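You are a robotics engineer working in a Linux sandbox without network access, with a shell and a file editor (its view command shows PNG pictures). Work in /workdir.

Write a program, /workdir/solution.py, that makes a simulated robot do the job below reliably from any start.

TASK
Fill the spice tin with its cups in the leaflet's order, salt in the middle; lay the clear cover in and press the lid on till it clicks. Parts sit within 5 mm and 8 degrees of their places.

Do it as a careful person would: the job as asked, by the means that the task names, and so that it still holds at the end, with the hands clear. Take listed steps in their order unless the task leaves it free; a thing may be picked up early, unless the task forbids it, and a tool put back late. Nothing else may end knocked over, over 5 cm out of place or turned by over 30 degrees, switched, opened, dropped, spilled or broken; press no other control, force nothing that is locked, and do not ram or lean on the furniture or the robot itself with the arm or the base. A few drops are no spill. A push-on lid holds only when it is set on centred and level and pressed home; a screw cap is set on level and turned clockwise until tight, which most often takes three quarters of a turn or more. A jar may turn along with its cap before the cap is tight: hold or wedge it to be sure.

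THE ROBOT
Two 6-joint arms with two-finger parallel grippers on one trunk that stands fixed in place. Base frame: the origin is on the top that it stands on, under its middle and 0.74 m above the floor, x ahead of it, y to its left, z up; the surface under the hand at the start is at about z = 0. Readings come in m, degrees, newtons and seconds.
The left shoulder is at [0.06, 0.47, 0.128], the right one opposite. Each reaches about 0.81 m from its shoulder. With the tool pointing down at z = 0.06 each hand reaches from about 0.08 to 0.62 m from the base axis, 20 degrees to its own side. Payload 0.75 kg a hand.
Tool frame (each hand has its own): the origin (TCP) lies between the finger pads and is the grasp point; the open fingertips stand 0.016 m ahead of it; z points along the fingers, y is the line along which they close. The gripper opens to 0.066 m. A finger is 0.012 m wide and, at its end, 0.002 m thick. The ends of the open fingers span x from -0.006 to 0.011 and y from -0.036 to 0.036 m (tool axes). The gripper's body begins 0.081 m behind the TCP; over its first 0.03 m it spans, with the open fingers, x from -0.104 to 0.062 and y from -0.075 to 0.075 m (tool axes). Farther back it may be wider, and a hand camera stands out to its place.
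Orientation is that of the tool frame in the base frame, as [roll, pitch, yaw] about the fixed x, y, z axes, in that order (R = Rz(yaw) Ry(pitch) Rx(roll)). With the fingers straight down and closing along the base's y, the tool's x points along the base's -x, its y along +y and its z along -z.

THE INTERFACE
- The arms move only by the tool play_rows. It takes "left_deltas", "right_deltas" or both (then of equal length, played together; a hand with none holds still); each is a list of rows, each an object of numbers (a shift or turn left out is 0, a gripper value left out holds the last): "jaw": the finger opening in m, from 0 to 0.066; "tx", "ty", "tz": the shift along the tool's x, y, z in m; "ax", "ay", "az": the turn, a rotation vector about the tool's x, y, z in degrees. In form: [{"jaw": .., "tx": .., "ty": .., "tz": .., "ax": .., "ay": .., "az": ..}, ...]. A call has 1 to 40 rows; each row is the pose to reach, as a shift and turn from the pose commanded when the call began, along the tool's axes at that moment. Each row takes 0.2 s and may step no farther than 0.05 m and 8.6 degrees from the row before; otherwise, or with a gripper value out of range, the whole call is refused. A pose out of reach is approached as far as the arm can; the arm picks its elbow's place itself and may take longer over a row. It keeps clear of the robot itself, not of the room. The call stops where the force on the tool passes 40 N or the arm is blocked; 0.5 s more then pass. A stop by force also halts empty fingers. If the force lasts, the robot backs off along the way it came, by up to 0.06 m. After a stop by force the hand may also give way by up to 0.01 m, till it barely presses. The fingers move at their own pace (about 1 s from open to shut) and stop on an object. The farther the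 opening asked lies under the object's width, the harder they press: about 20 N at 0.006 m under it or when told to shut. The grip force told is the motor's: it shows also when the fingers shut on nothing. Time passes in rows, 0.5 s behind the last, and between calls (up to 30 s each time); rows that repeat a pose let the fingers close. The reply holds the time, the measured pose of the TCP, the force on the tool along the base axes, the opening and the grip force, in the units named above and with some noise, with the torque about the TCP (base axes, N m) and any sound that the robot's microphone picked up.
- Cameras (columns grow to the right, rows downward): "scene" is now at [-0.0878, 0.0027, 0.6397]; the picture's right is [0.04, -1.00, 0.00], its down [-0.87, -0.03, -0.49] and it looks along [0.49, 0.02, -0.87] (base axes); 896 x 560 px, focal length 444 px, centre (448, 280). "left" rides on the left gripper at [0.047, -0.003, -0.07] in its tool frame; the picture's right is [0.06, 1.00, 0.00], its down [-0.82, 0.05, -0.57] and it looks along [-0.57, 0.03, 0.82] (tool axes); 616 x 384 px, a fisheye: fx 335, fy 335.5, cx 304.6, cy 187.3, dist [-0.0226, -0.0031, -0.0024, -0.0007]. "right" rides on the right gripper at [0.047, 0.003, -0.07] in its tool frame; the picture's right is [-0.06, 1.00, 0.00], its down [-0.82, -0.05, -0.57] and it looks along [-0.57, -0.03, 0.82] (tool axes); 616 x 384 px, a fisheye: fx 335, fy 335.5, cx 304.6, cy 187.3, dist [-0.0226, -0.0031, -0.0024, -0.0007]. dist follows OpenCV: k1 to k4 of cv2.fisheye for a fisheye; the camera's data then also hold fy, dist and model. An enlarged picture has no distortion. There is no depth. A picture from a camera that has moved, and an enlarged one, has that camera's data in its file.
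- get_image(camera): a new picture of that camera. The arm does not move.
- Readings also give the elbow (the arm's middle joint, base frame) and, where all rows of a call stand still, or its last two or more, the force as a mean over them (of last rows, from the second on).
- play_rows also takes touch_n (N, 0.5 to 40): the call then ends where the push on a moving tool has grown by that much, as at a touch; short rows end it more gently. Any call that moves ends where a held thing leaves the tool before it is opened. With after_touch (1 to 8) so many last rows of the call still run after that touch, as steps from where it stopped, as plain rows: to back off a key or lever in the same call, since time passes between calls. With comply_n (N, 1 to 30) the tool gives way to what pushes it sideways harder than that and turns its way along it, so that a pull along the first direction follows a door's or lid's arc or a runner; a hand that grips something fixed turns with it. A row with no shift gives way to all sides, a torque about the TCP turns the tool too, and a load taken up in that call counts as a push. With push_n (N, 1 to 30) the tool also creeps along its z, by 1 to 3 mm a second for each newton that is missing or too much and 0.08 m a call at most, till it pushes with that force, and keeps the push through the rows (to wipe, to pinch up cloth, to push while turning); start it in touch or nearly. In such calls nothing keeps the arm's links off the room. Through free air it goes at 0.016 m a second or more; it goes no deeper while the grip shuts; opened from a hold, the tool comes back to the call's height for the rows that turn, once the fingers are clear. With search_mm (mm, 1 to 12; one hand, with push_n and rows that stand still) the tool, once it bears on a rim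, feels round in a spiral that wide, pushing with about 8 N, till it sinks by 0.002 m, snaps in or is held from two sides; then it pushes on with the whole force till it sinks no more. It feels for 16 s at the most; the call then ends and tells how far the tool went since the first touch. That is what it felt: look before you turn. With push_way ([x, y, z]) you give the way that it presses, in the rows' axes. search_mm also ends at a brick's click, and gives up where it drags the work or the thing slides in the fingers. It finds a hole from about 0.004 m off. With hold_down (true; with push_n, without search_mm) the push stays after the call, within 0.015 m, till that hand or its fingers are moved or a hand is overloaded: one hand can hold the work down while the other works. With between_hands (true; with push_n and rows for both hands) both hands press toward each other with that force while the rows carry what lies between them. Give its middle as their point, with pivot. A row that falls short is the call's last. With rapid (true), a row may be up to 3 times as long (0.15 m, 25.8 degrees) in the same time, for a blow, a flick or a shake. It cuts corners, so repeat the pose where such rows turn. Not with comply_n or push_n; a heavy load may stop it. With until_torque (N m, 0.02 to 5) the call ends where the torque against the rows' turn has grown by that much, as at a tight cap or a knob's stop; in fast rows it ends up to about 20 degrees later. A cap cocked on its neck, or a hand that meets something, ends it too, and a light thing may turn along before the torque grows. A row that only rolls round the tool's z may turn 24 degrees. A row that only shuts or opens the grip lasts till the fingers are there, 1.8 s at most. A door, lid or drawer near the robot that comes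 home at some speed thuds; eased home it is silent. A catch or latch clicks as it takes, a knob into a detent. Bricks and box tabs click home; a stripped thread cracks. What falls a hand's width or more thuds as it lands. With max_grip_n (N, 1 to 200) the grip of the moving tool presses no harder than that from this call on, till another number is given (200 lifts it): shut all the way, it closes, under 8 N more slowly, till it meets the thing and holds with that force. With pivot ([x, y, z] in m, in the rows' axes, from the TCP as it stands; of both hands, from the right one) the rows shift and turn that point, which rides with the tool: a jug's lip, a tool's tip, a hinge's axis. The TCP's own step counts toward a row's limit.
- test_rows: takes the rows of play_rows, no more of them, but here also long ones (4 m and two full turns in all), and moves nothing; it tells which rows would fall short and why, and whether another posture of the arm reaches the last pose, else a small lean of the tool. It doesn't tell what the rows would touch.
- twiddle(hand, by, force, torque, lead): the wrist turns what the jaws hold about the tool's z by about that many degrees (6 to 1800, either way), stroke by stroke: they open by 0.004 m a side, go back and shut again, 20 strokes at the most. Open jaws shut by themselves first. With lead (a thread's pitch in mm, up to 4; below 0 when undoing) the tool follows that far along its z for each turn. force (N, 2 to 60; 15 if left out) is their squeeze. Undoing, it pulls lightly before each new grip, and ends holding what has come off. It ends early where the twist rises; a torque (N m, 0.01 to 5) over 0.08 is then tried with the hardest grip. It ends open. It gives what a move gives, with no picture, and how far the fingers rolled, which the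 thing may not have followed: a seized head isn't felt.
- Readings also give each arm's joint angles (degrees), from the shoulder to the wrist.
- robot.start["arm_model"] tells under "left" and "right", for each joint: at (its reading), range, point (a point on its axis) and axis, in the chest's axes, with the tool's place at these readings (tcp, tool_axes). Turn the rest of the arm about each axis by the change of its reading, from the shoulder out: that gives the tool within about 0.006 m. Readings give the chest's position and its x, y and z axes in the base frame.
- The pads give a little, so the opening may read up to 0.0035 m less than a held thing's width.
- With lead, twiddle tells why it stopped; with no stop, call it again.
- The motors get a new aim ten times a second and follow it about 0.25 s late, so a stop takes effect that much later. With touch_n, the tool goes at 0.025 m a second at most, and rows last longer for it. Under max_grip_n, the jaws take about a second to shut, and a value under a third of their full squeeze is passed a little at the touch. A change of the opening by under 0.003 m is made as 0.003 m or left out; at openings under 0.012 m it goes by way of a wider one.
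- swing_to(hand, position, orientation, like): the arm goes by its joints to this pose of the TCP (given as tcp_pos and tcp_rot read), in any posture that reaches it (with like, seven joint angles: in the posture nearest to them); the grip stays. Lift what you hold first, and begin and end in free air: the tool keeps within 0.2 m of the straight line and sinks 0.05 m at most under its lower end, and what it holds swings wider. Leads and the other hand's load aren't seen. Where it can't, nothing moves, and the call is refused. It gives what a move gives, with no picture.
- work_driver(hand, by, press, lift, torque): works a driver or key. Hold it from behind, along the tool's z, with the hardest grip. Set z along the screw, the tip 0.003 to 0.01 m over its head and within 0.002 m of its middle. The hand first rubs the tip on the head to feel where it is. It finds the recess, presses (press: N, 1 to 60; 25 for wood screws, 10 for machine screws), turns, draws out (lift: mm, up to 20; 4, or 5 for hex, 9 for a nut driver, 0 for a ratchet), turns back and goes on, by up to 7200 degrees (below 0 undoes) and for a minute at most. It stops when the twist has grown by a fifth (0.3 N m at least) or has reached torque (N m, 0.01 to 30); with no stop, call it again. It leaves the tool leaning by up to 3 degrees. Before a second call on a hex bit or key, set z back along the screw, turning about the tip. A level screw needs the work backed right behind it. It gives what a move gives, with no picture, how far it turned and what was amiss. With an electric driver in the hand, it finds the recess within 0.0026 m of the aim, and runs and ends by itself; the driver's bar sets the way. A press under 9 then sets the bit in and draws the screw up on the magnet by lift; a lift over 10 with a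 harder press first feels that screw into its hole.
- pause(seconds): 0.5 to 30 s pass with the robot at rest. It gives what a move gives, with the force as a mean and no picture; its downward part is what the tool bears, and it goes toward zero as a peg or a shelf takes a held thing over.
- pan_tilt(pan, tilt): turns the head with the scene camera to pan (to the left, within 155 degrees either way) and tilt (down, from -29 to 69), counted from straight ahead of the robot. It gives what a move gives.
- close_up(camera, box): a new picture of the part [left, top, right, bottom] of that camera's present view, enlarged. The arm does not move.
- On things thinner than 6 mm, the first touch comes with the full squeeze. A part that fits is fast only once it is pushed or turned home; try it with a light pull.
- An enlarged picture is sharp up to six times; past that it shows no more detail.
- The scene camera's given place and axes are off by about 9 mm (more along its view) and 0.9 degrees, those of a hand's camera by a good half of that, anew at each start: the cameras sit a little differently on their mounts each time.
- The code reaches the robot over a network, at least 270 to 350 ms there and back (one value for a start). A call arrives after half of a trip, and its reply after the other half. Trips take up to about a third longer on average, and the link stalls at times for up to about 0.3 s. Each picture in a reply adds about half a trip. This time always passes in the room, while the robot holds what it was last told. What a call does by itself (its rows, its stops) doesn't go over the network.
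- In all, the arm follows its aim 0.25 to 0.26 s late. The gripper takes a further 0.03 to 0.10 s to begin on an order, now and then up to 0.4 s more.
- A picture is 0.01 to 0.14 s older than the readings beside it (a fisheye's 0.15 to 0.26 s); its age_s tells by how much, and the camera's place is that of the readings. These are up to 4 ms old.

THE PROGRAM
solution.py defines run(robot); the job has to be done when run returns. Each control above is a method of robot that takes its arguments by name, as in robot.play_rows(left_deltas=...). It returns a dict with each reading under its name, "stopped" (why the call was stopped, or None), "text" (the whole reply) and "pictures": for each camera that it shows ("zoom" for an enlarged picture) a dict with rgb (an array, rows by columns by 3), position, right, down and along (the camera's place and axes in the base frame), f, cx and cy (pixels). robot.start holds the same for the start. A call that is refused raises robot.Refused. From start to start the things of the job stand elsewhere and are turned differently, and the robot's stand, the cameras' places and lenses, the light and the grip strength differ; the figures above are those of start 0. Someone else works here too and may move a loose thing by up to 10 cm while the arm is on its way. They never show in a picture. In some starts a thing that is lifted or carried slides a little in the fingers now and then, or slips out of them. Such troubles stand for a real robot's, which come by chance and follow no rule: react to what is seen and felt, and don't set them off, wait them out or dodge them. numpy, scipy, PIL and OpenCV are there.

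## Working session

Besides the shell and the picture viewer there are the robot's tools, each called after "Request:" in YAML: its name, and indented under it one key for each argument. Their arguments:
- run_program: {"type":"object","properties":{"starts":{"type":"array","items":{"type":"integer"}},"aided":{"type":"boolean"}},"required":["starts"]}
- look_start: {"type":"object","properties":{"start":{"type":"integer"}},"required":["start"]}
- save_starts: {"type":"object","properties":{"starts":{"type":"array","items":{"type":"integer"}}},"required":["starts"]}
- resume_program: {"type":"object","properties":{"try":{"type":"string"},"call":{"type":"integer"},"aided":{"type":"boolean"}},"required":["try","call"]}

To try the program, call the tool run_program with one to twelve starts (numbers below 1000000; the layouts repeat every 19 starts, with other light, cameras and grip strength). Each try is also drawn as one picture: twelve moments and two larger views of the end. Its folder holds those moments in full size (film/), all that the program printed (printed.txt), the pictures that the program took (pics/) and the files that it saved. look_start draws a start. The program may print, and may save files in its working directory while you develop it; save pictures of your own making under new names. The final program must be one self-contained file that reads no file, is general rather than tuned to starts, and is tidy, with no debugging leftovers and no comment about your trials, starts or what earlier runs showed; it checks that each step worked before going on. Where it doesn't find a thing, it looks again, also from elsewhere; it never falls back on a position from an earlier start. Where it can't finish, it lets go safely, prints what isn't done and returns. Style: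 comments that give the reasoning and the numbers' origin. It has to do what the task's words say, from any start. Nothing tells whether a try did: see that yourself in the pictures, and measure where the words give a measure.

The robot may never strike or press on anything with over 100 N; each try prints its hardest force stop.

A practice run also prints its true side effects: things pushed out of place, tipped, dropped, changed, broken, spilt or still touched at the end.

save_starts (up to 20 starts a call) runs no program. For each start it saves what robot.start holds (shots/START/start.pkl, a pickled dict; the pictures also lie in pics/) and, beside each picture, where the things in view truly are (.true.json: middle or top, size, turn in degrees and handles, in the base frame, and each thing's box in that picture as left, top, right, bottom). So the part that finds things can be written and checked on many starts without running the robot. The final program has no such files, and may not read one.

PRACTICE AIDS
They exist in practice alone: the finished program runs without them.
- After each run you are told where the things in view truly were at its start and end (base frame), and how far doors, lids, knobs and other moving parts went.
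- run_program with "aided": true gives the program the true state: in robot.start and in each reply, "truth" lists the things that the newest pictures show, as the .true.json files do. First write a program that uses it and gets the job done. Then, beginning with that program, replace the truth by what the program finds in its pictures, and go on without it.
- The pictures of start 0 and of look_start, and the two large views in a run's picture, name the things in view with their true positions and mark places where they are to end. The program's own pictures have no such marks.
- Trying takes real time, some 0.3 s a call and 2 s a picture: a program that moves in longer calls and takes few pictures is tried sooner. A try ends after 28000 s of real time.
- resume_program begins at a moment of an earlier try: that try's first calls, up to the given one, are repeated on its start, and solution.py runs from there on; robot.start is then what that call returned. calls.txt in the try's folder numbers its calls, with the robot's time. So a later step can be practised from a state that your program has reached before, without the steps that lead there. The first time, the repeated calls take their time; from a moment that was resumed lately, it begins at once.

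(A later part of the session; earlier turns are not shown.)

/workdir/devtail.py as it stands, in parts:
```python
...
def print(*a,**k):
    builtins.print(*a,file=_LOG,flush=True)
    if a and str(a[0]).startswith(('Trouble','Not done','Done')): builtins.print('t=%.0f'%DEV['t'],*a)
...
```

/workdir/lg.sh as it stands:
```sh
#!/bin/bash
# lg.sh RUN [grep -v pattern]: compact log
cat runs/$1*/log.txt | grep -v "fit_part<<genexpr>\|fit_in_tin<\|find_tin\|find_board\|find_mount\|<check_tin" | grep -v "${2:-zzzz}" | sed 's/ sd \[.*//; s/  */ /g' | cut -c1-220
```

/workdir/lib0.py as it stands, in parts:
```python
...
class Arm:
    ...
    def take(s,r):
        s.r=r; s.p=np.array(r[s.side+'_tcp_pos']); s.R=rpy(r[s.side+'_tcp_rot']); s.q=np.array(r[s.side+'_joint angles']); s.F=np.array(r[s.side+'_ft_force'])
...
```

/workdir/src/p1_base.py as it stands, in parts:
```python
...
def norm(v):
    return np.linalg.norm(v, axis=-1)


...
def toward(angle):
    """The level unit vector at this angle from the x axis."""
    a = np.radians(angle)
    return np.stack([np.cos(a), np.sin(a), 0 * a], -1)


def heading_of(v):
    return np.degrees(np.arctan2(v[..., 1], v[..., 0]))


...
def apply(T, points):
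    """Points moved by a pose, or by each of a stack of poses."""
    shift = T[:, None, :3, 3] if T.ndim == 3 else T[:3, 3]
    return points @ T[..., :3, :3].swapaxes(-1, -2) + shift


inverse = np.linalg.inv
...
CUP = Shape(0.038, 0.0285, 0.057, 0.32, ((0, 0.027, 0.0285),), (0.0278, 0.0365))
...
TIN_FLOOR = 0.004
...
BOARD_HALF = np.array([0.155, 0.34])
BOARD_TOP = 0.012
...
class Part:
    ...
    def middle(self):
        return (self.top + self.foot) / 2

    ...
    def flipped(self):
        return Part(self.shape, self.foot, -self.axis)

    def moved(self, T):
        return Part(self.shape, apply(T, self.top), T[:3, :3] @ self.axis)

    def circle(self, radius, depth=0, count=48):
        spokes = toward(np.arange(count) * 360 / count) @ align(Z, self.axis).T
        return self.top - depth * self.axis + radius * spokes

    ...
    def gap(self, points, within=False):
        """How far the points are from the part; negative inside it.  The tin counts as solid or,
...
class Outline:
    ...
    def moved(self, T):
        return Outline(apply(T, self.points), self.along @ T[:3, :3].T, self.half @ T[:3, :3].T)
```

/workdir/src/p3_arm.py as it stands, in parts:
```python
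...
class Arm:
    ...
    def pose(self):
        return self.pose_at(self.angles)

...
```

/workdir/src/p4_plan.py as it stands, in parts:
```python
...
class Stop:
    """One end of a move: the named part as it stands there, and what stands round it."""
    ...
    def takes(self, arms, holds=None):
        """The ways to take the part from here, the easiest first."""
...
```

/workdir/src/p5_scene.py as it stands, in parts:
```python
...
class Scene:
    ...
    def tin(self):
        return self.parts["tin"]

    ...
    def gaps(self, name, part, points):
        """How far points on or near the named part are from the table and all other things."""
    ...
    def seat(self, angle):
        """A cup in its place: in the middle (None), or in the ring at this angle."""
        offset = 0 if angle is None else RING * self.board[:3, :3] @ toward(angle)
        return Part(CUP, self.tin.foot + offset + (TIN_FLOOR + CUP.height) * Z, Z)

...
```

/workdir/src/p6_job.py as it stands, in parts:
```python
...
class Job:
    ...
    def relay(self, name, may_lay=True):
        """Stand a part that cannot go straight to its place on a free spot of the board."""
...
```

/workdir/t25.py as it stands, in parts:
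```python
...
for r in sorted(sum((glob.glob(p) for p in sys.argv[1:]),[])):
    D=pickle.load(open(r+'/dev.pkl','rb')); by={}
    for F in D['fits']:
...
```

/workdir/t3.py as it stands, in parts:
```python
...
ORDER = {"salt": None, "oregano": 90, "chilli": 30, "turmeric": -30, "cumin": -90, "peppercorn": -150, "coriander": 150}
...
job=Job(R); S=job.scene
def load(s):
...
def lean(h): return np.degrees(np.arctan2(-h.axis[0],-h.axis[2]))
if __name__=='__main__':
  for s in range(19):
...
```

Request:
run_program:
  starts: [72,73,74,75,76,77]
  aided: true

```text
start 72: the program ran to its end; ended at 2059 s after 919 calls; force stops 0; side effects: none; picture: runs/031_start72/film.png
truly, at the start (base frame, m): round spice tin middle [0.315, -0.06, 0.043], turned -91.0 degrees; salt cup middle [0.21, -0.385, 0.031], turned -7.0 degrees; turmeric cup middle [0.193, 0.265, 0.027], turned -90.0 degrees; chilli cup middle [0.472, -0.061, 0.031], turned -91.0 degrees; oregano cup middle [0.245, -0.215, 0.031], turned -145.0 degrees; coriander cup middle [0.462, 0.025, 0.031], turned 171.0 degrees; peppercorn cup middle [0.228, 0.111, 0.031], turned 24.0 degrees; cumin cup middle [0.472, -0.149, 0.031], turned -91.0 degrees; clear cover middle [0.411, 0.171, 0.021], turned -91.0 degrees; spice tin lid middle [0.406, -0.293, 0.029], turned -91.0 degrees; dark wooden board middle [0.36, -0.06, 0.006], turned -91.0 degrees; red napkin middle [0.356, 0.435, 0.021], its own corners [[0.315, 0.455, 0.001], [0.341, 0.335, 0.003], [0.331, 0.495, 0.03], [0.366, 0.523, 0.001]], 20% lying open; spice tin leaflet middle [0.631, -0.068, 0.133], turned -91.0 degrees
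truly, at the end (base frame, m): round spice tin middle [0.315, -0.058, 0.043], turned -91.0 degrees; salt cup middle [0.316, -0.056, 0.035], turned -46.0 degrees; turmeric cup middle [0.368, -0.087, 0.035], turned 22.0 degrees; chilli cup middle [0.367, -0.03, 0.035], turned 42.0 degrees; oregano cup middle [0.316, 0.002, 0.035], turned 75.0 degrees; coriander cup middle [0.263, -0.028, 0.035], turned -130.0 degrees; peppercorn cup middle [0.262, -0.086, 0.035], turned 117.0 degrees; cumin cup middle [0.315, -0.113, 0.035], turned -152.0 degrees; clear cover middle [0.315, -0.059, 0.063], turned -143.0 degrees; spice tin lid middle [0.315, -0.058, 0.084], turned -56.0 degrees; red napkin middle [0.356, 0.435, 0.021], its own corners [[0.315, 0.455, 0.001], [0.341, 0.335, 0.003], [0.331, 0.495, 0.03], [0.366, 0.523, 0.001]], 20% lying open; red tape gun middle [0.159, 0.716, 0.029], turned 10.0 degrees
t=148 Trouble: test drop of cup 1
     turmeric  r347 z27 t20, oregano c r55 z48 t59 | unseen: ['oregano']
t=306 Trouble: test drop of cup 2
     turmeric  r345 z27 t20 | unseen: []
t=411 Trouble: test drop of cup 3
     turmeric  r345 z27 t20, chilli cu r114 z40 t88 | unseen: ['chilli']
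t=750 Trouble: no hand can move the chilli
t=990 Trouble: the right arm was stopped in row 7 (right hand): the held thing left the tool; the commanded pose is now the measured one
t=1141 Trouble: no hand can move the chilli
t=1482 Trouble: test drop of cup 4
     turmeric  r345 z27 t20 | unseen: []
t=1734 Trouble: the right arm was stopped in row 8 (right hand): the held thing left the tool; the commanded pose is now the measured one
t=1892 Trouble: test drop of cover 5
      | unseen: []
t=1938 Trouble: test drop of cover 6
     clear cov r171 z52 t22 | unseen: []
t=2058 Done: the cups, the cover and the lid are in their places.

start 73: the program ran to its end; ended at 4453 s after 2596 calls; force stops 0; side effects: none; picture: runs/031_start73/film.png
truly, at the start (base frame, m): round spice tin middle [0.27, -0.005, 0.043], turned -90.0 degrees; salt cup middle [0.143, -0.254, 0.026], turned 19.0 degrees; turmeric cup middle [0.117, 0.205, 0.019], turned 155.0 degrees; chilli cup middle [0.427, -0.005, 0.031], turned -90.0 degrees; oregano cup middle [0.145, -0.153, 0.027], turned -70.0 degrees; coriander cup middle [0.427, 0.083, 0.031], turned -90.0 degrees; peppercorn cup middle [0.198, 0.314, 0.031], turned 124.0 degrees; cumin cup middle [0.427, -0.093, 0.031], turned -90.0 degrees; clear cover middle [0.363, 0.227, 0.021], turned -90.0 degrees; spice tin lid middle [0.363, -0.237, 0.029], turned -90.0 degrees; red napkin middle [0.306, 0.485, 0.021], its own corners [[0.265, 0.505, 0.001], [0.291, 0.385, 0.003], [0.281, 0.545, 0.03], [0.316, 0.573, 0.001]], 20% lying open
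truly, at the end (base frame, m): round spice tin middle [0.272, -0.006, 0.043], turned -91.0 degrees; salt cup middle [0.271, -0.006, 0.035], turned -18.0 degrees; turmeric cup middle [0.321, -0.037, 0.035], turned -131.0 degrees; chilli cup middle [0.323, 0.02, 0.035], turned -155.0 degrees; oregano cup middle [0.272, 0.053, 0.035], turned -117.0 degrees; coriander cup middle [0.427, 0.083, 0.031], turned -90.0 degrees; peppercorn cup middle [0.198, 0.314, 0.031], turned 124.0 degrees; cumin cup middle [0.427, -0.093, 0.031], turned -90.0 degrees; clear cover middle [0.363, 0.227, 0.021], turned -90.0 degrees; spice tin lid middle [0.363, -0.237, 0.029], turned -90.0 degrees; red napkin middle [0.306, 0.485, 0.021], its own corners [[0.265, 0.505, 0.001], [0.291, 0.385, 0.003], [0.281, 0.545, 0.03], [0.316, 0.573, 0.001]], 20% lying open; red tape gun middle [0.109, 0.766, 0.029], turned 10.0 degrees
t=125 Trouble: test drop of cup 1
     salt cup r159 z26 t19 | unseen: []
t=185 Trouble: test drop of cup 2
      | unseen: []
t=236 Trouble: test drop of cup 3
     salt cup r268 z19 t180 | unseen: []
t=361 Trouble: no hand can move the salt
t=463 Trouble: test drop of cup 4
     salt cup r17 z35 t180 | unseen: ['salt']
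t=534 Trouble: no hand can move the salt
t=576 Trouble: the right arm was stopped in row 6 (right hand): the held thing left the tool; the commanded pose is now the measured one
t=925 Trouble: the right arm was stopped in row 5 (right hand): the held thing left the tool; the commanded pose is now the measured one
t=1848 Trouble: the salt cup is not where it was put
t=2107 Trouble: the salt cup is not where it was put
t=2141 Trouble: the right arm was stopped in row 6 (right hand): the held thing left the tool; the commanded pose is now the measured one
t=3177 Trouble: the moves make no headway
t=3817 Trouble: the left arm was stopped in row 6 (left hand): the held thing left the tool; the commanded pose is now the measured one
t=4416 Trouble: no hand can move the salt
t=4423 Trouble: no hand can move the salt
t=4439 Trouble: no hand can move the salt
t=4453 Not done: filling the tin, laying the cover in, pressing the lid on

start 74: the program ran to its end; ended at 1532 s after 770 calls; force stops 0; side effects: none; picture: runs/031_start74/film.png
truly, at the start (base frame, m): round spice tin middle [0.32, -0.055, 0.043], turned -90.0 degrees; salt cup middle [0.229, -0.359, 0.031], turned 87.0 degrees; turmeric cup middle [0.175, 0.045, 0.019], turned 143.0 degrees; chilli cup middle [0.477, -0.055, 0.031], turned -90.0 degrees; oregano cup middle [0.165, -0.095, 0.019], turned 11.0 degrees; coriander cup middle [0.477, 0.033, 0.031], turned -90.0 degrees; peppercorn cup middle [0.161, 0.148, 0.019], turned 65.0 degrees; cumin cup middle [0.477, -0.143, 0.031], turned -90.0 degrees; clear cover middle [0.333, 0.197, 0.021], turned 1.0 degrees; spice tin lid middle [0.413, -0.287, 0.029], turned -90.0 degrees; dark wooden board middle [0.365, -0.055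, 0.006], turned -90.0 degrees; red napkin middle [0.356, 0.435, 0.021], its own corners [[0.315, 0.456, 0.001], [0.341, 0.335, 0.003], [0.331, 0.495, 0.03], [0.366, 0.523, 0.001]], 20% lying open; spice tin leaflet middle [0.632, -0.022, 0.133], turned -90.0 degrees
truly, at the end (base frame, m): round spice tin middle [0.321, -0.054, 0.043], turned -90.0 degrees; salt cup middle [0.32, -0.052, 0.035], turned 14.0 degrees; turmeric cup middle [0.372, -0.085, 0.035], turned -137.0 degrees; chilli cup middle [0.371, -0.025, 0.035], turned -156.0 degrees; oregano cup middle [0.321, 0.003, 0.035], turned -76.0 degrees; coriander cup middle [0.269, -0.024, 0.035], turned -11.0 degrees; peppercorn cup middle [0.269, -0.082, 0.035], turned 140.0 degrees; cumin cup middle [0.319, -0.113, 0.035], turned -97.0 degrees; clear cover middle [0.322, -0.053, 0.063], turned 31.0 degrees; spice tin lid middle [0.321, -0.054, 0.084], turned -25.0 degrees; red napkin middle [0.356, 0.435, 0.021], its own corners [[0.315, 0.456, 0.001], [0.341, 0.335, 0.003], [0.331, 0.495, 0.03], [0.366, 0.523, 0.001]], 20% lying open; red tape gun middle [0.159, 0.716, 0.029], turned 10.0 degrees
t=108 Trouble: test drop of cup 1
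      | unseen: []
t=217 Trouble: the right arm was stopped in row 8 (right hand): the held thing left the tool; the commanded pose is now the measured one
t=271 Trouble: test drop of cup 2
      | unseen: []
t=564 Trouble: test drop of cup 3
     cumin cup r109 z40 t89 | unseen: ['cumin']
t=723 Trouble: the right arm was stopped in row 14 (right hand): the held thing left the tool; the commanded pose is now the measured one
t=770 Trouble: the right arm was stopped in row 4 (right hand): the held thing left the tool; the commanded pose is now the measured one
t=828 Trouble: test drop of cup 4
     cumin cup r48 z44 t88 | unseen: ['cumin']
t=1031 Trouble: the right arm was stopped in row 24 (right hand): the held thing left the tool; the commanded pose is now the measured one
t=1186 Trouble: test drop of cup 5
      | unseen: []
t=1239 Trouble: test drop of cup 6
      | unseen: []
t=1531 Done: the cups, the cover and the lid are in their places.

start 75: the program ran to its end; ended at 2077 s after 756 calls; force stops 0; side effects: none; picture: runs/031_start75/film.png
truly, at the start (base frame, m): round spice tin middle [0.32, -0.055, 0.043], turned -90.0 degrees; salt cup middle [0.175, -0.073, 0.019], turned 95.0 degrees; turmeric cup middle [0.191, 0.253, 0.026], turned -100.0 degrees; chilli cup middle [0.477, -0.055, 0.031], turned -90.0 degrees; oregano cup middle [0.215, -0.342, 0.031], turned 135.0 degrees; coriander cup middle [0.477, 0.033, 0.031], turned -90.0 degrees; peppercorn cup middle [0.278, 0.301, 0.026], turned 16.0 degrees; cumin cup middle [0.477, -0.143, 0.031], turned -90.0 degrees; clear cover middle [0.413, 0.177, 0.021], turned -90.0 degrees; spice tin lid middle [0.413, -0.287, 0.029], turned -90.0 degrees; dark wooden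 board middle [0.365, -0.055, 0.006], turned -90.0 degrees; spice tin leaflet middle [0.628, -0.072, 0.133], turned -90.0 degrees; red napkin middle [0.356, 0.435, 0.021], its own corners [[0.315, 0.455, 0.001], [0.341, 0.335, 0.003], [0.331, 0.495, 0.03], [0.366, 0.523, 0.001]], 20% lying open
truly, at the end (base frame, m): round spice tin middle [0.32, -0.053, 0.043], turned -90.0 degrees; salt cup middle [0.321, -0.053, 0.035], turned 95.0 degrees; turmeric cup middle [0.371, -0.083, 0.035], turned -59.0 degrees; chilli cup middle [0.371, -0.024, 0.035], turned -115.0 degrees; oregano cup middle [0.318, 0.006, 0.035], turned 25.0 degrees; coriander cup middle [0.269, -0.028, 0.044], turned -89.0 degrees; peppercorn cup middle [0.27, -0.085, 0.035], turned 160.0 degrees; cumin cup middle [0.32, -0.114, 0.035], turned -153.0 degrees; clear cover middle [0.413, 0.177, 0.021], turned -90.0 degrees; spice tin lid middle [0.413, -0.287, 0.029], turned -90.0 degrees; red napkin middle [0.356, 0.435, 0.021], its own corners [[0.315, 0.455, 0.001], [0.341, 0.335, 0.003], [0.331, 0.495, 0.03], [0.366, 0.523, 0.001]], 20% lying open; red tape gun middle [0.159, 0.716, 0.029], turned 10.0 degrees
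t=164 Trouble: test drop of cup 1
     turmeric  r334 z26 t17, oregano c r51 z44 t88, peppercor r358 z26 t19 | unseen: ['oregano']
t=425 Trouble: the turmeric is not where it was
t=483 Trouble: test drop of cup 2
     peppercor r356 z26 t19 | unseen: []
t=538 Trouble: test drop of cup 3
     turmeric  r59 z73 t0, peppercor r356 z26 t19 | unseen: ['oregano']
t=1101 Trouble: the oregano was not found
t=1266 Trouble: test drop of cup 4
     coriander r57 z44 t90 | unseen: ['coriander']
t=1702 Trouble: no hand can move the coriander
t=1712 Trouble: no hand can move the coriander
t=1836 Trouble: no hand can move the coriander
t=1952 Trouble: no hand can move the coriander
t=2068 Trouble: no hand can move the coriander
t=2077 Not done: filling the tin, laying the cover in, pressing the lid on

start 76: the program ran to its end; ended at 1427 s after 672 calls; force stops 0; side effects: none; picture: runs/031_start76/film.png
truly, at the start (base frame, m): round spice tin middle [0.32, -0.005, 0.043], turned -90.0 degrees; salt cup middle [0.186, -0.249, 0.025], turned 154.0 degrees; turmeric cup middle [0.223, 0.32, 0.031], turned 165.0 degrees; chilli cup middle [0.477, -0.005, 0.031], turned -90.0 degrees; oregano cup middle [0.196, -0.156, 0.027], turned 119.0 degrees; coriander cup middle [0.477, 0.083, 0.031], turned -90.0 degrees; peppercorn cup middle [0.198, 0.157, 0.027], turned 71.0 degrees; cumin cup middle [0.465, -0.084, 0.031], turned -13.0 degrees; clear cover middle [0.429, 0.279, 0.021], turned -90.0 degrees; spice tin lid middle [0.413, -0.237, 0.029], turned -90.0 degrees; dark wooden board middle [0.365, -0.005, 0.006], turned -90.0 degrees; red napkin middle [0.356, 0.485, 0.021], its own corners [[0.315, 0.506, 0.001], [0.341, 0.385, 0.003],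 [0.331, 0.545, 0.03], [0.366, 0.573, 0.001]], 20% lying open; spice tin leaflet middle [0.625, -0.005, 0.133], turned -90.0 degrees
truly, at the end (base frame, m): round spice tin middle [0.32, -0.006, 0.043], turned -90.0 degrees; salt cup middle [0.32, -0.007, 0.035], turned 14.0 degrees; turmeric cup middle [0.373, -0.034, 0.035], turned 6.0 degrees; chilli cup middle [0.37, 0.025, 0.035], turned -154.0 degrees; oregano cup middle [0.318, 0.054, 0.035], turned 55.0 degrees; coriander cup middle [0.269, 0.023, 0.035], turned 105.0 degrees; peppercorn cup middle [0.268, -0.035, 0.035], turned 59.0 degrees; cumin cup middle [0.317, -0.066, 0.035], turned 140.0 degrees; clear cover middle [0.32, -0.005, 0.063], turned 168.0 degrees; spice tin lid middle [0.32, -0.006, 0.084], turned -1.0 degrees; red napkin middle [0.356, 0.485, 0.021], its own corners [[0.315, 0.506, 0.001], [0.341, 0.385, 0.003], [0.331, 0.545, 0.03], [0.366, 0.573, 0.001]], 20% lying open; red tape gun middle [0.159, 0.766, 0.029], turned 10.0 degrees
t=298 Trouble: test drop of cup 1
     turmeric  r56 z77 t65, peppercor r204 z27 t22 | unseen: ['chilli', 'turmeric']
t=409 Trouble: test drop of cup 2
     turmeric  r123 z40 t88, peppercor r204 z27 t22 | unseen: ['turmeric']
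t=664 Trouble: test drop of cup 3
     peppercor r204 z27 t22, cumin cup r56 z76 t44 | unseen: ['turmeric', 'cumin']
t=997 Trouble: test drop of cover 4
     clear cov r145 z58 t26 | unseen: ['cover']
t=1106 Trouble: test drop of cover 5
     clear cov r63 z83 t0 | unseen: ['chilli', 'cover']
t=1253 Trouble: test drop of lid 6
     clear cov r1 z63 t0, spice tin r119 z69 t30 | unseen: ['lid', 'cover']
t=1427 Done: the cups, the cover and the lid are in their places.

start 77: the program ran to its end; ended at 1331 s after 675 calls; force stops 0; side effects: none; picture: runs/031_start77/film.png
truly, at the start (base frame, m): round spice tin middle [0.22, -0.005, 0.043], turned -90.0 degrees; salt cup middle [0.061, -0.161, 0.019], turned 135.0 degrees; turmeric cup middle [0.135, 0.282, 0.031], turned 87.0 degrees; chilli cup middle [0.377, -0.005, 0.031], turned -90.0 degrees; oregano cup middle [0.095, -0.303, 0.027], turned -176.0 degrees; coriander cup middle [0.377, 0.083, 0.031], turned -90.0 degrees; peppercorn cup middle [0.064, 0.153, 0.019], turned 12.0 degrees; cumin cup middle [0.377, -0.093, 0.031], turned -90.0 degrees; clear cover middle [0.313, 0.227, 0.021], turned -90.0 degrees; spice tin lid middle [0.277, -0.298, 0.029], turned -92.0 degrees; dark wooden board middle [0.265, -0.005, 0.006], turned -90.0 degrees; spice tin leaflet middle [0.525, -0.005, 0.133], turned -90.0 degrees; red napkin middle [0.256, 0.485, 0.021], its own corners [[0.215, 0.505, 0.001], [0.241, 0.385, 0.003], [0.231, 0.545, 0.03], [0.266, 0.573, 0.001]], 20% lying open
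truly, at the end (base frame, m): round spice tin middle [0.219, -0.012, 0.043], turned -88.0 degrees; salt cup middle [0.22, -0.013, 0.035], turned 77.0 degrees; turmeric cup middle [0.271, -0.04, 0.035], turned 161.0 degrees; chilli cup middle [0.27, 0.018, 0.035], turned -49.0 degrees; oregano cup middle [0.221, 0.046, 0.035], turned 119.0 degrees; coriander cup middle [0.168, 0.016, 0.035], turned 65.0 degrees; peppercorn cup middle [0.168, -0.042, 0.035], turned -3.0 degrees; cumin cup middle [0.22, -0.069, 0.035], turned -131.0 degrees; clear cover middle [0.22, -0.013, 0.063], turned 0.0 degrees; spice tin lid middle [0.219, -0.012, 0.084], turned 43.0 degrees; red napkin middle [0.256, 0.485, 0.021], its own corners [[0.215, 0.505, 0.001], [0.241, 0.385, 0.003], [0.231, 0.545, 0.03], [0.266, 0.573, 0.001]], 20% lying open; red tape gun middle [0.059, 0.766, 0.029], turned 10.0 degrees
t=184 Trouble: test drop of cup 1
     oregano c r120 z40 t88 | unseen: ['oregano']
t=271 Trouble: the oregano is not where it was
t=375 Trouble: test drop of cup 2
     oregano c r138 z40 t88 | unseen: ['oregano']
t=581 Trouble: test drop of cup 3
      | unseen: []
t=720 Trouble: test drop of cup 4
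      | unseen: []
t=774 Trouble: test drop of cup 5
     chilli cu r125 z40 t88 | unseen: ['chilli']
t=878 Trouble: test drop of cup 6
     chilli cu r244 z42 t0 | unseen: []
t=1331 Done: the cups, the cover and the lid are in their places.
```

```bash
cd /workdir; ./lg.sh 031_start73 "step\|fallen\|CAL\|sight_place\|mouth_first\|check_hold\|measure" | sed -n '/test drop of cup 3/,$p' | cut -c1-170 | grep -v "held salt" | head -120 | awk '/fit/{printf "%s %s %s|",$2,$3,$5; next}{print}' | cut -c1-260
```

```text
Trouble: test drop of cup 3
134_right fit_part<sight 0.58|136_right fit_part<sight 0.71|Trouble: no hand can move the salt
205_right fit_part<sight 0.52|207_right fit_part<sight 0.46| [210] heard: thud
Trouble: test drop of cup 4
Trouble: no hand can move the salt
259_right fit_part<sight 0.61|261_right fit_part<sight 0.52|284_right fit_part<sight 0.60|286_right fit_part<sight 0.51| TRUE tin [ 0.27 -0.005 0.043] | salt r0 a0.0 z35 t180
 SEEN salt r8.5 a1.4 z36.7 t0
312_right fit_part<sight 0.58|314_right fit_part<sight 0.52| TRUE tin [ 0.27 -0.005 0.043] | salt r1 a135.0 z35 t180
 SEEN salt r8.2 a3.2 z36.6 t0
341_right fit_part<sight 0.56|343_right fit_part<sight 0.55| TRUE tin [ 0.27 -0.005 0.043] | salt r0 a0.0 z35 t180
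 SEEN salt r8.9 a0.4 z37.3 t0
369_right fit_part<sight 0.55|371_right fit_part<sight 0.52| TRUE tin [ 0.27 -0.005 0.043] | salt r1 a-135.0 z35 t180
 SEEN salt r8.3 a-6.4 z36.7 t0
400_right fit_part<sight 0.58|402_right fit_part<sight 0.52| TRUE tin [ 0.27 -0.005 0.043] | salt r2 a90.0 z35 t180
 SEEN salt r9.0 a9.4 z36.8 t0
433_right fit_part<sight 0.55|435_right fit_part<sight 0.54| TRUE tin [ 0.27 -0.005 0.043] | salt r0 a0.0 z35 t180
 SEEN salt r8.7 a0.1 z36.7 t0
462_right fit_part<sight 0.57|464_right fit_part<sight 0.53|489_right fit_part<sight 0.54|491_right fit_part<sight 0.55| TRUE tin [ 0.27 -0.005 0.043] | salt r1 a0.0 z35 t180
 SEEN salt r10.1 a-0.5 z36.5 t0
519_right fit_part<sight 0.52|521_right fit_part<sight 0.53| TRUE tin [ 0.27 -0.005 0.043] | salt r0 a0.0 z35 t180
 SEEN salt r9.1 a-2.1 z36.5 t0
548_right fit_part<sight 0.54|550_right fit_part<sight 0.53| TRUE tin [ 0.27 -0.005 0.043] | salt r1 a90.0 z35 t180
 SEEN salt r1.4 a-164.7 z54.0 t0
577_right fit_part<sight 0.56|579_right fit_part<sight 0.61| held oregano [-0.2 -0.1 -4.4] axis [-19.4 -0.2] op 0.0545
 held oregano [-0.1 -0.1 -4.7] axis [-19.3 -0.1] op 0.0545
 held oregano [ 0. -0.2 -4.7] axis [-19.3 -0.2] op 0.0545
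 TRUE tin [ 0.27 -0.004 0.043] | salt r0 a0.0 z35 t180 | oreg r58 a90.0 z35 t0
 SEEN salt r8.6 a2.7 z37.8 t0 | oreg r59.2 a90.2 z54.0 t0
607_right fit_part<sight 0.57|609_right fit_part<sight 0.53| TRUE tin [ 0.27 -0.004 0.043] | salt r1 a-90.0 z35 t180 | oreg r58 a90.0 z35 t0
 SEEN oreg r59.2 a90.2 z54.0 t0 | salt r8.5 a-9.5 z37.0 t0
636_right fit_part<sight 0.58|638_right fit_part<sight 0.55| TRUE tin [ 0.27 -0.004 0.043] | salt r1 a0.0 z35 t180 | oreg r58 a90.0 z35 t0
 SEEN oreg r59.2 a90.2 z54.0 t0 | salt r9.0 a-0.2 z37.2 t0
667_right fit_part<sight 0.55|669_right fit_part<sight 0.55| TRUE tin [ 0.27 -0.004 0.043] | salt r1 a-90.0 z35 t180 | oreg r58 a90.0 z35 t0
 SEEN oreg r59.2 a90.2 z54.0 t0 | salt r8.6 a-8.6 z36.9 t0
694_right fit_part<sight 0.57|696_right fit_part<sight 0.54| TRUE tin [ 0.27 -0.004 0.043] | salt r1 a-90.0 z35 t180 | oreg r58 a90.0 z35 t0
 SEEN oreg r59.2 a90.2 z54.0 t0 | salt r7.5 a-8.7 z38.8 t1
723_right fit_part<sight 0.58|725_right fit_part<sight 0.56| TRUE tin [ 0.27 -0.004 0.043] | salt r1 a-45.0 z35 t180 | oreg r58 a90.0 z35 t0
 SEEN oreg r59.2 a90.2 z54.0 t0 | salt r9.5 a-4.3 z37.2 t0
753_right fit_part<sight 0.57|755_right fit_part<sight 0.55| TRUE tin [ 0.27 -0.004 0.043] | salt r2 a-90.0 z35 t180 | oreg r58 a90.0 z35 t0
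 SEEN oreg r59.2 a90.2 z54.0 t0 | salt r8.3 a-10.8 z37.1 t0
782_right fit_part<sight 0.56|784_right fit_part<sight 0.52| TRUE tin [ 0.27 -0.004 0.043] | salt r1 a-45.0 z35 t180 | oreg r58 a90.0 z35 t0
 SEEN oreg r59.2 a90.2 z54.0 t0 | salt r9.3 a-5.8 z37.3 t0
810_right fit_part<sight 0.58|812_right fit_part<sight 0.52| TRUE tin [ 0.27 -0.004 0.043] | salt r1 a0.0 z35 t180 | oreg r58 a90.0 z35 t0
 SEEN oreg r59.2 a90.2 z54.0 t0 | salt r1.5 a-137.4 z54.0 t0
842_right fit_part<sight 0.64|844_right fit_part<sight 0.64| held chilli [ 0.8 -0.1 3.7] axis [-24. -0.2] op 0.0552
 held chilli [ 0.9 -0. 3.8] axis [-24.2 -0. ] op 0.0552
 held chilli [ 0.9 -0. 3.7] axis [-24.2 -0.2] op 0.0552
 TRUE tin [ 0.27 -0.004 0.043] | salt r1 a0.0 z35 t180 | chil r57 a27.0 z35 t0 | oreg r58 a90.0 z35 t0
 SEEN oreg r59.2 a90.2 z54.0 t0 | salt r7.6 a-2.8 z39.6 t2 | chil r57.3 a27.5 z54.0 t0
874_right fit_part<sight 0.50|876_right fit_part<sight 0.53| TRUE tin [ 0.27 -0.004 0.043] | salt r2 a-116.6 z35 t180 | chil r57 a27.0 z35 t0 | oreg r58 a90.0 z35 t0
 SEEN oreg r59.2 a90.2 z54.0 t0 | chil r57.6 a27.7 z54.0 t0 | salt r6.1 a-13.7 z39.0 t2
907_right fit_part<sight 0.52|909_right fit_part<sight 0.54| TRUE tin [ 0.27 -0.004 0.043] | salt r1 a-135.0 z35 t180 | chil r57 a27.0 z35 t0 | oreg r58 a90.0 z35 t0
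 SEEN oreg r59.2 a90.1 z54.0 t0 | chil r57.6 a27.7 z54.0 t0 | salt r6.0 a-11.3 z39.3 t2
938_right fit_part<sight 0.48|940_right fit_part<sight 0.52| TRUE tin [ 0.27 -0.004 0.043] | salt r2 a-153.4 z35 t180 | chil r57 a27.0 z35 t0 | oreg r58 a90.0 z35 t0
 SEEN oreg r59.2 a90.2 z54.0 t0 | chil r57.6 a27.7 z54.0 t0 | salt r5.5 a-11.5 z39.2 t2
969_right fit_part<sight 0.49|971_right fit_part<sight 0.54| TRUE tin [ 0.27 -0.004 0.043] | salt r1 a-135.0 z35 t180 | chil r57 a27.0 z35 t0 | oreg r58 a90.0 z35 t0
 SEEN oreg r59.2 a90.2 z54.0 t0 | chil r57.6 a27.7 z54.0 t0 | salt r6.0 a-8.1 z39.1 t2
1002_right fit_part<sight 0.51|1004_right fit_part<sight 0.52|Trouble: the salt cup is not where it was put
1045_right fit_part<sight 0.49|1047_right fit_part<sight 0.50| TRUE tin [ 0.27 -0.004 0.043] | salt r2 a-153.4 z35 t180 | chil r57 a27.0 z35 t0 | oreg r58 a90.0 z35 t0
 SEEN oreg r59.2 a90.2 z54.0 t0 | chil r57.6 a27.7 z54.0 t0 | salt r1.2 a-131.5 z47.1 t3
1073_right fit_part<sight 0.57|1075_right fit_part<sight 0.52|
```

View /workdir/runs/031_start73/film.png

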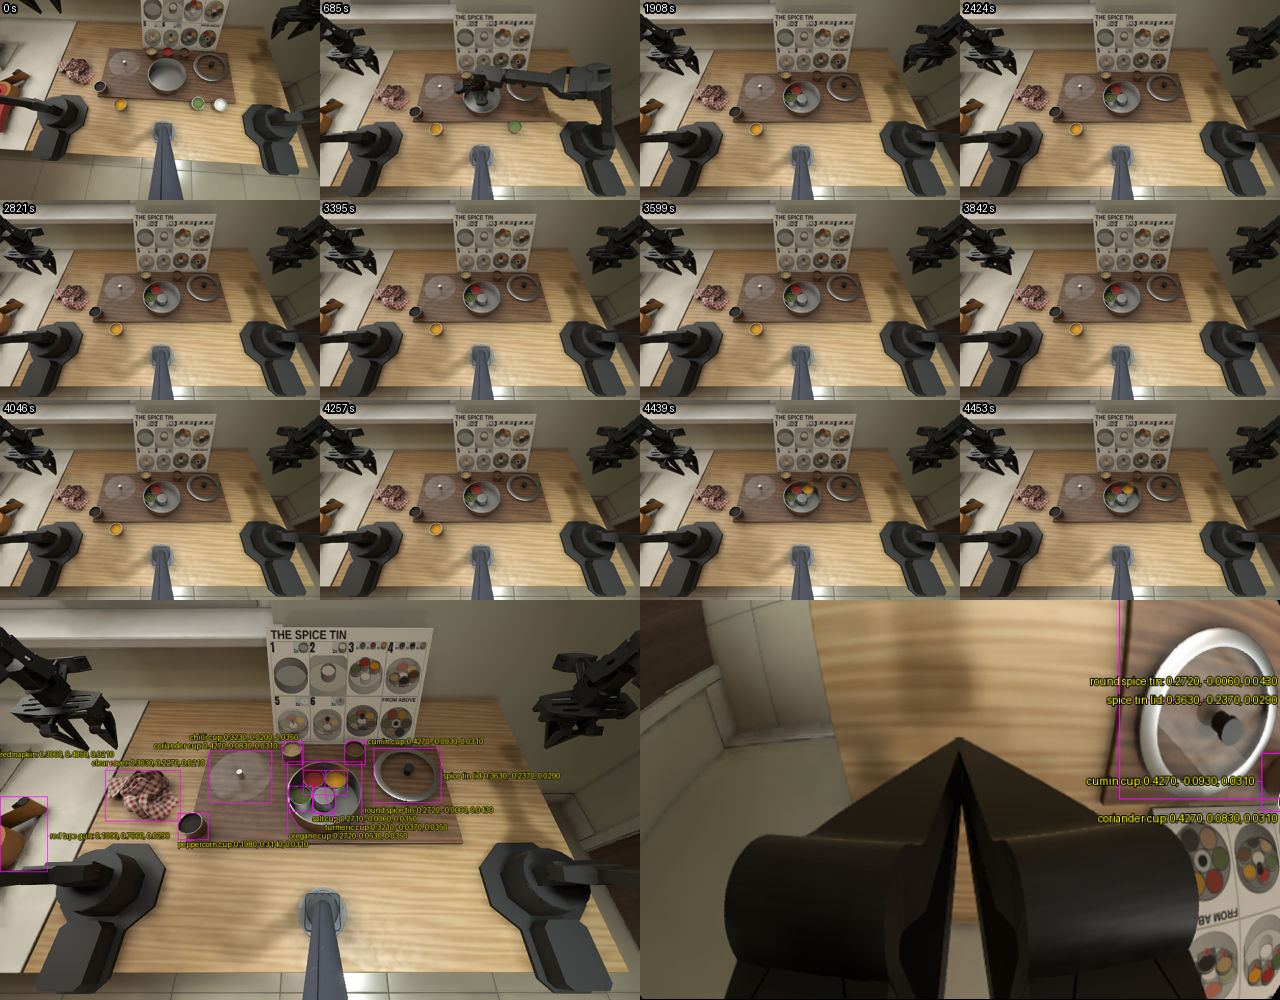

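```bash
cd /workdir; cat > t16.py <<'E'
from t3 import *
# fallen cups: can they be stood up?  modes: out wall in top gap head headin
rng=np.random.default_rng(int(sys.argv[2]) if len(sys.argv)>2 else 0); job.order=ORDER; names=list(ORDER); res=Counter()
chain=[]
def pick(take,name): chain.append('%s%.0f%s c%.1f'%(take.arm.side[0],lean(take.held),'E' if abs(take.held.axis[1])>.7 else '',take.cost)); del S.parts[name]
job.pick=pick; job.put_down=lambda *a:None; S.survey=lambda:None
for mode in sys.argv[1].split(','):
 for trial in range(int(sys.argv[3]) if len(sys.argv)>3 else 12):
    s=int(rng.integers(19)); load(s); k=int(rng.integers(7)) if mode!='gap' else int(rng.integers(5,7)); name=names[k]; P=S.parts; home=P[name].middle
    for n in names[:k]: P[n]=S.seat(ORDER[n])
    within=mode in('in','top','gap','headin')
    for _ in range(3000):
        ax=toward(rng.uniform(0,360)) if 'head' not in mode else -Z; h=CUP.radius if 'head' not in mode else 0.019
        if not within:
            c=home+rng.uniform(0,1)*(S.tin.top-home)+rng.normal(0,0.03,3)
            x,y,_=apply(inverse(S.board),c); c[2]=h+BOARD_TOP*(abs(x)<BOARD_HALF[0])*(abs(y)<BOARD_HALF[1])
            if norm((c-S.tin.top)[:2])<0.1 or x>0.125: continue
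        else:
            c=S.tin.top+rng.uniform(0,0.06)*toward(rng.uniform(0,360)); c[2]=BOARD_TOP+TIN_FLOOR+h+CUP.height*(mode=='top')
            if mode=='top' and min([9]+[norm((P[n].top-c)[:2]) for n in names[:k]])>0.03: continue
        part=Part(CUP,c+ax*0.019,ax); pts=np.vstack([part.circle(0.028,d) for d in (0,0.01,0.019,0.028,0.038)])
        if mode=='wall' and S.tin.gap(pts).min()>0.003: continue
        if all(o.gap(pts,n=='tin' and within).min()>-0.001 for n,o in P.items() if n!=name): break
    else: continue
    P[name]=part; t0=time.time(); chain.clear()
    try: job.relay(name); out='ok%d'%len(chain)
    except Trouble: out='FAIL%d'%len(chain)+('' if Stop(S,name,P[name]).takes(job.arms) else 'notake')
    res[mode,out]+=1
    if 'FAIL' in out or len(sys.argv)>4: print(mode,s,name,c.round(3),'r%.0f'%(1e3*norm((c-S.tin.top)[:2])),'rel %.0f'%((heading_of(ax)-heading_of(c-S.tin.top))%180),out,chain,'%.0fs'%(time.time()-t0),flush=True)
print(sorted(res.items()))
E
(timeout 550 python t16.py wall,gap 0 12 > /tmp/a0.txt 2>&1 & timeout 550 python t16.py head,headin 0 10 v > /tmp/a1.txt 2>&1; wait); cat /tmp/a0.txt /tmp/a1.txt
```

```text
[(('gap', 'ok2'), 10), (('wall', 'ok1'), 3), (('wall', 'ok2'), 9)]
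head 16 cumin [ 0.404 -0.066  0.031] r147 rel 25 ok2 ['r-135 c4.2', 'r-45 c4.6'] 4s
head 12 coriander [0.461 0.003 0.031] r153 rel 158 ok2 ['l-135 c3.9', 'l-55 c8.2'] 4s
head 0 cumin [ 0.424 -0.067  0.031] r121 rel 31 ok2 ['r-135 c5.6', 'r55 c4.0'] 4s
head 13 cumin [ 0.377 -0.089  0.031] r136 rel 38 ok2 ['r-135 c4.2', 'r-45 c4.6'] 4s
head 10 chilli [ 0.461 -0.032  0.031] r147 rel 2 FAIL0 [] 1s
head 9 coriander [0.416 0.044 0.031] r137 rel 134 ok2 ['l-135 c3.9', 'l-55 c8.2'] 4s
head 11 coriander [0.353 0.151 0.031] r138 rel 129 ok2 ['l-135 c4.3', 'l55 c4.4'] 5s
head 4 peppercorn [0.151 0.104 0.019] r162 rel 42 ok2 ['l-135 c6.9', 'l-45 c4.6'] 4s
head 3 salt [ 0.278 -0.223  0.031] r173 rel 104 ok2 ['r-135 c4.4', 'r55 c4.1'] 2s
head 15 peppercorn [0.253 0.097 0.031] r169 rel 69 ok2 ['l135 c3.8', 'l55 c4.1'] 4s
headin 11 peppercorn [0.214 0.017 0.035] r59 rel 154 FAIL0notake [] 0s
headin 8 salt [ 0.362 -0.064  0.035] r46 rel 8 ok2 ['r-135 c5.5', 'r-55 c6.2'] 2s
headin 10 cumin [ 0.303 -0.083  0.035] r58 rel 102 FAIL0notake [] 0s
headin 16 coriander [ 0.27  -0.005  0.035] r0 rel 132 FAIL0notake [] 0s
headin 11 chilli [0.213 0.025 0.035] r56 rel 162 FAIL0 [] 0s
headin 7 coriander [ 0.32  -0.055  0.035] r0 rel 6 FAIL0notake [] 0s
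headin 8 cumin [ 0.259 -0.066  0.035] r58 rel 172 FAIL0notake [] 0s
headin 4 peppercorn [ 0.27  -0.005  0.035] r0 rel 40 FAIL0notake [] 0s
headin 11 chilli [ 0.279 -0.014  0.035] r59 rel 78 FAIL0notake [] 0s
headin 13 turmeric [ 0.262 -0.062  0.035] r58 rel 98 FAIL0notake [] 0s
[(('head', 'FAIL0'), 1), (('head', 'ok2'), 9), (('headin', 'FAIL0'), 1), (('headin', 'FAIL0notake'), 8), (('headin', 'ok2'), 1)]
```

```bash
cd /workdir; cat > t26.py <<'E'
from t3 import *
job.order=ORDER; names=list(ORDER)
def founds(r):
    D=pickle.load(open(r+'/dev.pkl','rb')); out=[]; last=-99
    for F in D['fits']:
        if 'mouth_first' in F['who']:
            n=int(F['tag'].split('_')[0])
            if n>last+15:
                P=F['outline'][0][:20]; c=F['pivot']; ax=np.linalg.svd(np.vstack([P-c]))[2][2]
                rest=F['outline'][0]; ax*=np.sign(-((rest-c)@ax).min()-((rest-c)@ax).max()); out.append((n,Part(CUP,c,ax)))
            last=n
    return D,out
if __name__=='__main__':
  for r,name in (('runs/031_start72','chilli'),('runs/031_start75','coriander'),('runs/031_start73','salt')):
    D,F=founds(r); s=int(r[-2:])%19
    tin=[F_['pivot'] for F_ in D['fits'] if 'check_tin' in F_['who'] and 'fit_part' in F_['who']][0]
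    for n,part in F:
        load(s); off=tin-S.tin.top; S.parts={k:p.moved(pose(off)) for k,p in S.parts.items()}; S.board=pose(off)@S.board
        for k in names[:names.index(name)]: S.parts[k]=S.seat(ORDER[k])
        S.parts[name]=part; pts=np.vstack([part.circle(0.028,d) for d in (0,0.019,0.038)])
        tk=[len(Stop(S,name,p).takes(job.arms)) for p in (part,part.flipped())]
        print(r[-2:],n,part.middle.round(3),part.axis.round(2),'r%.0f'%(1e3*norm((part.middle-S.tin.top)[:2])),'rel %.0f'%((heading_of(part.axis)-heading_of(part.middle-S.tin.top))%180),'gap %.1f'%(1e3*S.gaps(name,part,pts).min()),'takes',tk)
E
python t26.py; ./lg.sh 031_start73 "fallen\|CAL\|sight_place\|mouth_first\|check_hold" | sed -n '/test drop of cup 3/,/no hand/p' | cut -c1-100 | tail -32
```

```text
72 101 [ 0.257 -0.049  0.045] [-0.81  0.2   0.54] r55 rel 4 gap 1.2 takes [19, 17]
72 261 [ 0.418 -0.036  0.042] [0.96 0.27 0.01] r113 rel 0 gap 2.6 takes [22, 23]
72 334 [ 0.238 -0.185  0.014] [-0.15  0.06  0.99] r139 rel 99 gap -15.7 takes [53, 0]
72 394 [ 0.232 -0.178  0.025] [ 0.04 -0.05  1.  ] r136 rel 68 gap -3.2 takes [55, 2]
72 455 [ 0.252 -0.17   0.018] [0.1  0.06 0.99] r119 rel 153 gap -11.4 takes [56, 3]
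72 497 [ 0.25  -0.17   0.026] [ 0.06 -0.03  1.  ] r120 rel 94 gap -1.7 takes [57, 3]
72 557 [ 0.237 -0.18   0.032] [-0.07  0.08  0.99] r135 rel 75 gap 3.3 takes [60, 7]
75 110 [ 0.327 -0.088  0.043] [ 0.13 -0.99 -0.04] r50 rel 0 gap -10.1 takes [2, 2]
75 637 [ 0.271 -0.012  0.04 ] [ 1.   -0.03  0.07] r56 rel 27 gap -0.6 takes [0, 0]
75 685 [ 0.269 -0.011  0.042] [1.   0.02 0.  ] r59 rel 28 gap -1.4 takes [0, 0]
75 721 [ 0.268 -0.011  0.042] [ 1.   -0.01 -0.02] r60 rel 26 gap -1.7 takes [0, 0]
75 757 [ 0.27  -0.011  0.04 ] [ 1.   -0.01  0.02] r58 rel 27 gap -0.5 takes [0, 0]
73 168 [ 0.188 -0.188  0.021] [ 0.12 -0.05  0.99] r194 rel 89 gap -8.7 takes [53, 1]
73 194 [ 0.193 -0.188  0.026] [0.02 0.   1.  ] r192 rel 114 gap -0.3 takes [57, 4]
73 236 [ 0.264 -0.03   0.027] [0.01 0.08 1.  ] r20 rel 176 gap -1.7 takes [85, 0]
Trouble: test drop of cup 3
 step[114] z 157.7 err r,t,z [-0.3 1.4 -1.6] rot [0.1 0.2 0.3] way [-1. -1. -1.] trim [-0.09 0.11 -0
 step[115] z 191.5 err r,t,z [-0.1 0. -0.3] rot [-0. -0.1 -0.1] way [-1. -1. -1.] trim [-0.1 0.03 -0
 fit 134_right fit_part<sight q 0.58 shift [-1.8 8. 16.7] turn [ 0. -1. 0.]
 step[131] z 63.2 err r,t,z [ 0.5 -0.1 1. ] rot [-0.1 -0.1 0.3] way [ 1. -1. -1.] trim [-0.03 -0.02 
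 fit 136_right fit_part<sight q 0.71 shift [ 1.1 -0.6 -0.1] turn [0.1 0.5 0. ]
 step[133] z 42.8 err r,t,z [ 1.7 -0.2 0.6] rot [-0.4 -0.3 -0.1] way [ 1. -1. 1.] trim [-0.11 -0.06 
 step[134] z 36.0 err r,t,z [ 1.3 -0. -0.2] rot [ 0.2 -0.3 -0. ] way [ 1. -1. 1.] trim [-0.06 0.03 0
 step[135] z 33.0 err r,t,z [ 0.1 -0. -0.4] rot [-0. -0.2 0. ] way [ 1. -1. 1.] trim [-0.07 0.02 0.1
 step[137] z 56.2 err r,t,z [ 0.6 -0.2 -0.5] rot [-0.2 -0. 0.3] way [ 0. 1. -1.] trim [-0.05 0.11 0.
 held salt [ 7.5 -0.2 -1.7] axis [34.9 -0. ] op 0.054
 step[141] z 103.4 err r,t,z [ 1. -0.5 -0.4] rot [-0.1 -0.1 0.2] way [-0. -1. 1.] trim [-0.02 0.1 0.
 step[142] z 72.8 err r,t,z [-0.1 -0.2 -0.6] rot [-0.2 -0.4 -0. ] way [-0. -1. 1.] trim [-0.04 -0.05
 step[143] z 55.4 err r,t,z [ 0.3 0.5 -0.1] rot [ 0.1 -0.2 -0.1] way [-0. -1. 1.] trim [-0.05 -0.1 -
 step[144] z 50.4 err r,t,z [-0.1 0.5 0. ] rot [0.1 0.3 0. ] way [-0. -1. 1.] trim [-0.08 0.02 0.01]
 step[145] z 48.5 err r,t,z [-0. 0.4 0.3] rot [ 0. 0.1 -0.1] way [-0. -1. 1.] trim [-0.09 0.01 0.03]
 step[147] z 67.4 err r,t,z [ 1. -0.7 0.1] rot [-0.1 0.1 0.1] way [-1. 1. -1.] trim [0.02 0.12 0.21]
 step[148] z 95.6 err r,t,z [0.9 0.3 0.4] rot [ 0. -0.3 -0.1] way [-1. 1. -1.] trim [0.01 0.08 0.25]
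Trouble: no hand can move the salt
```

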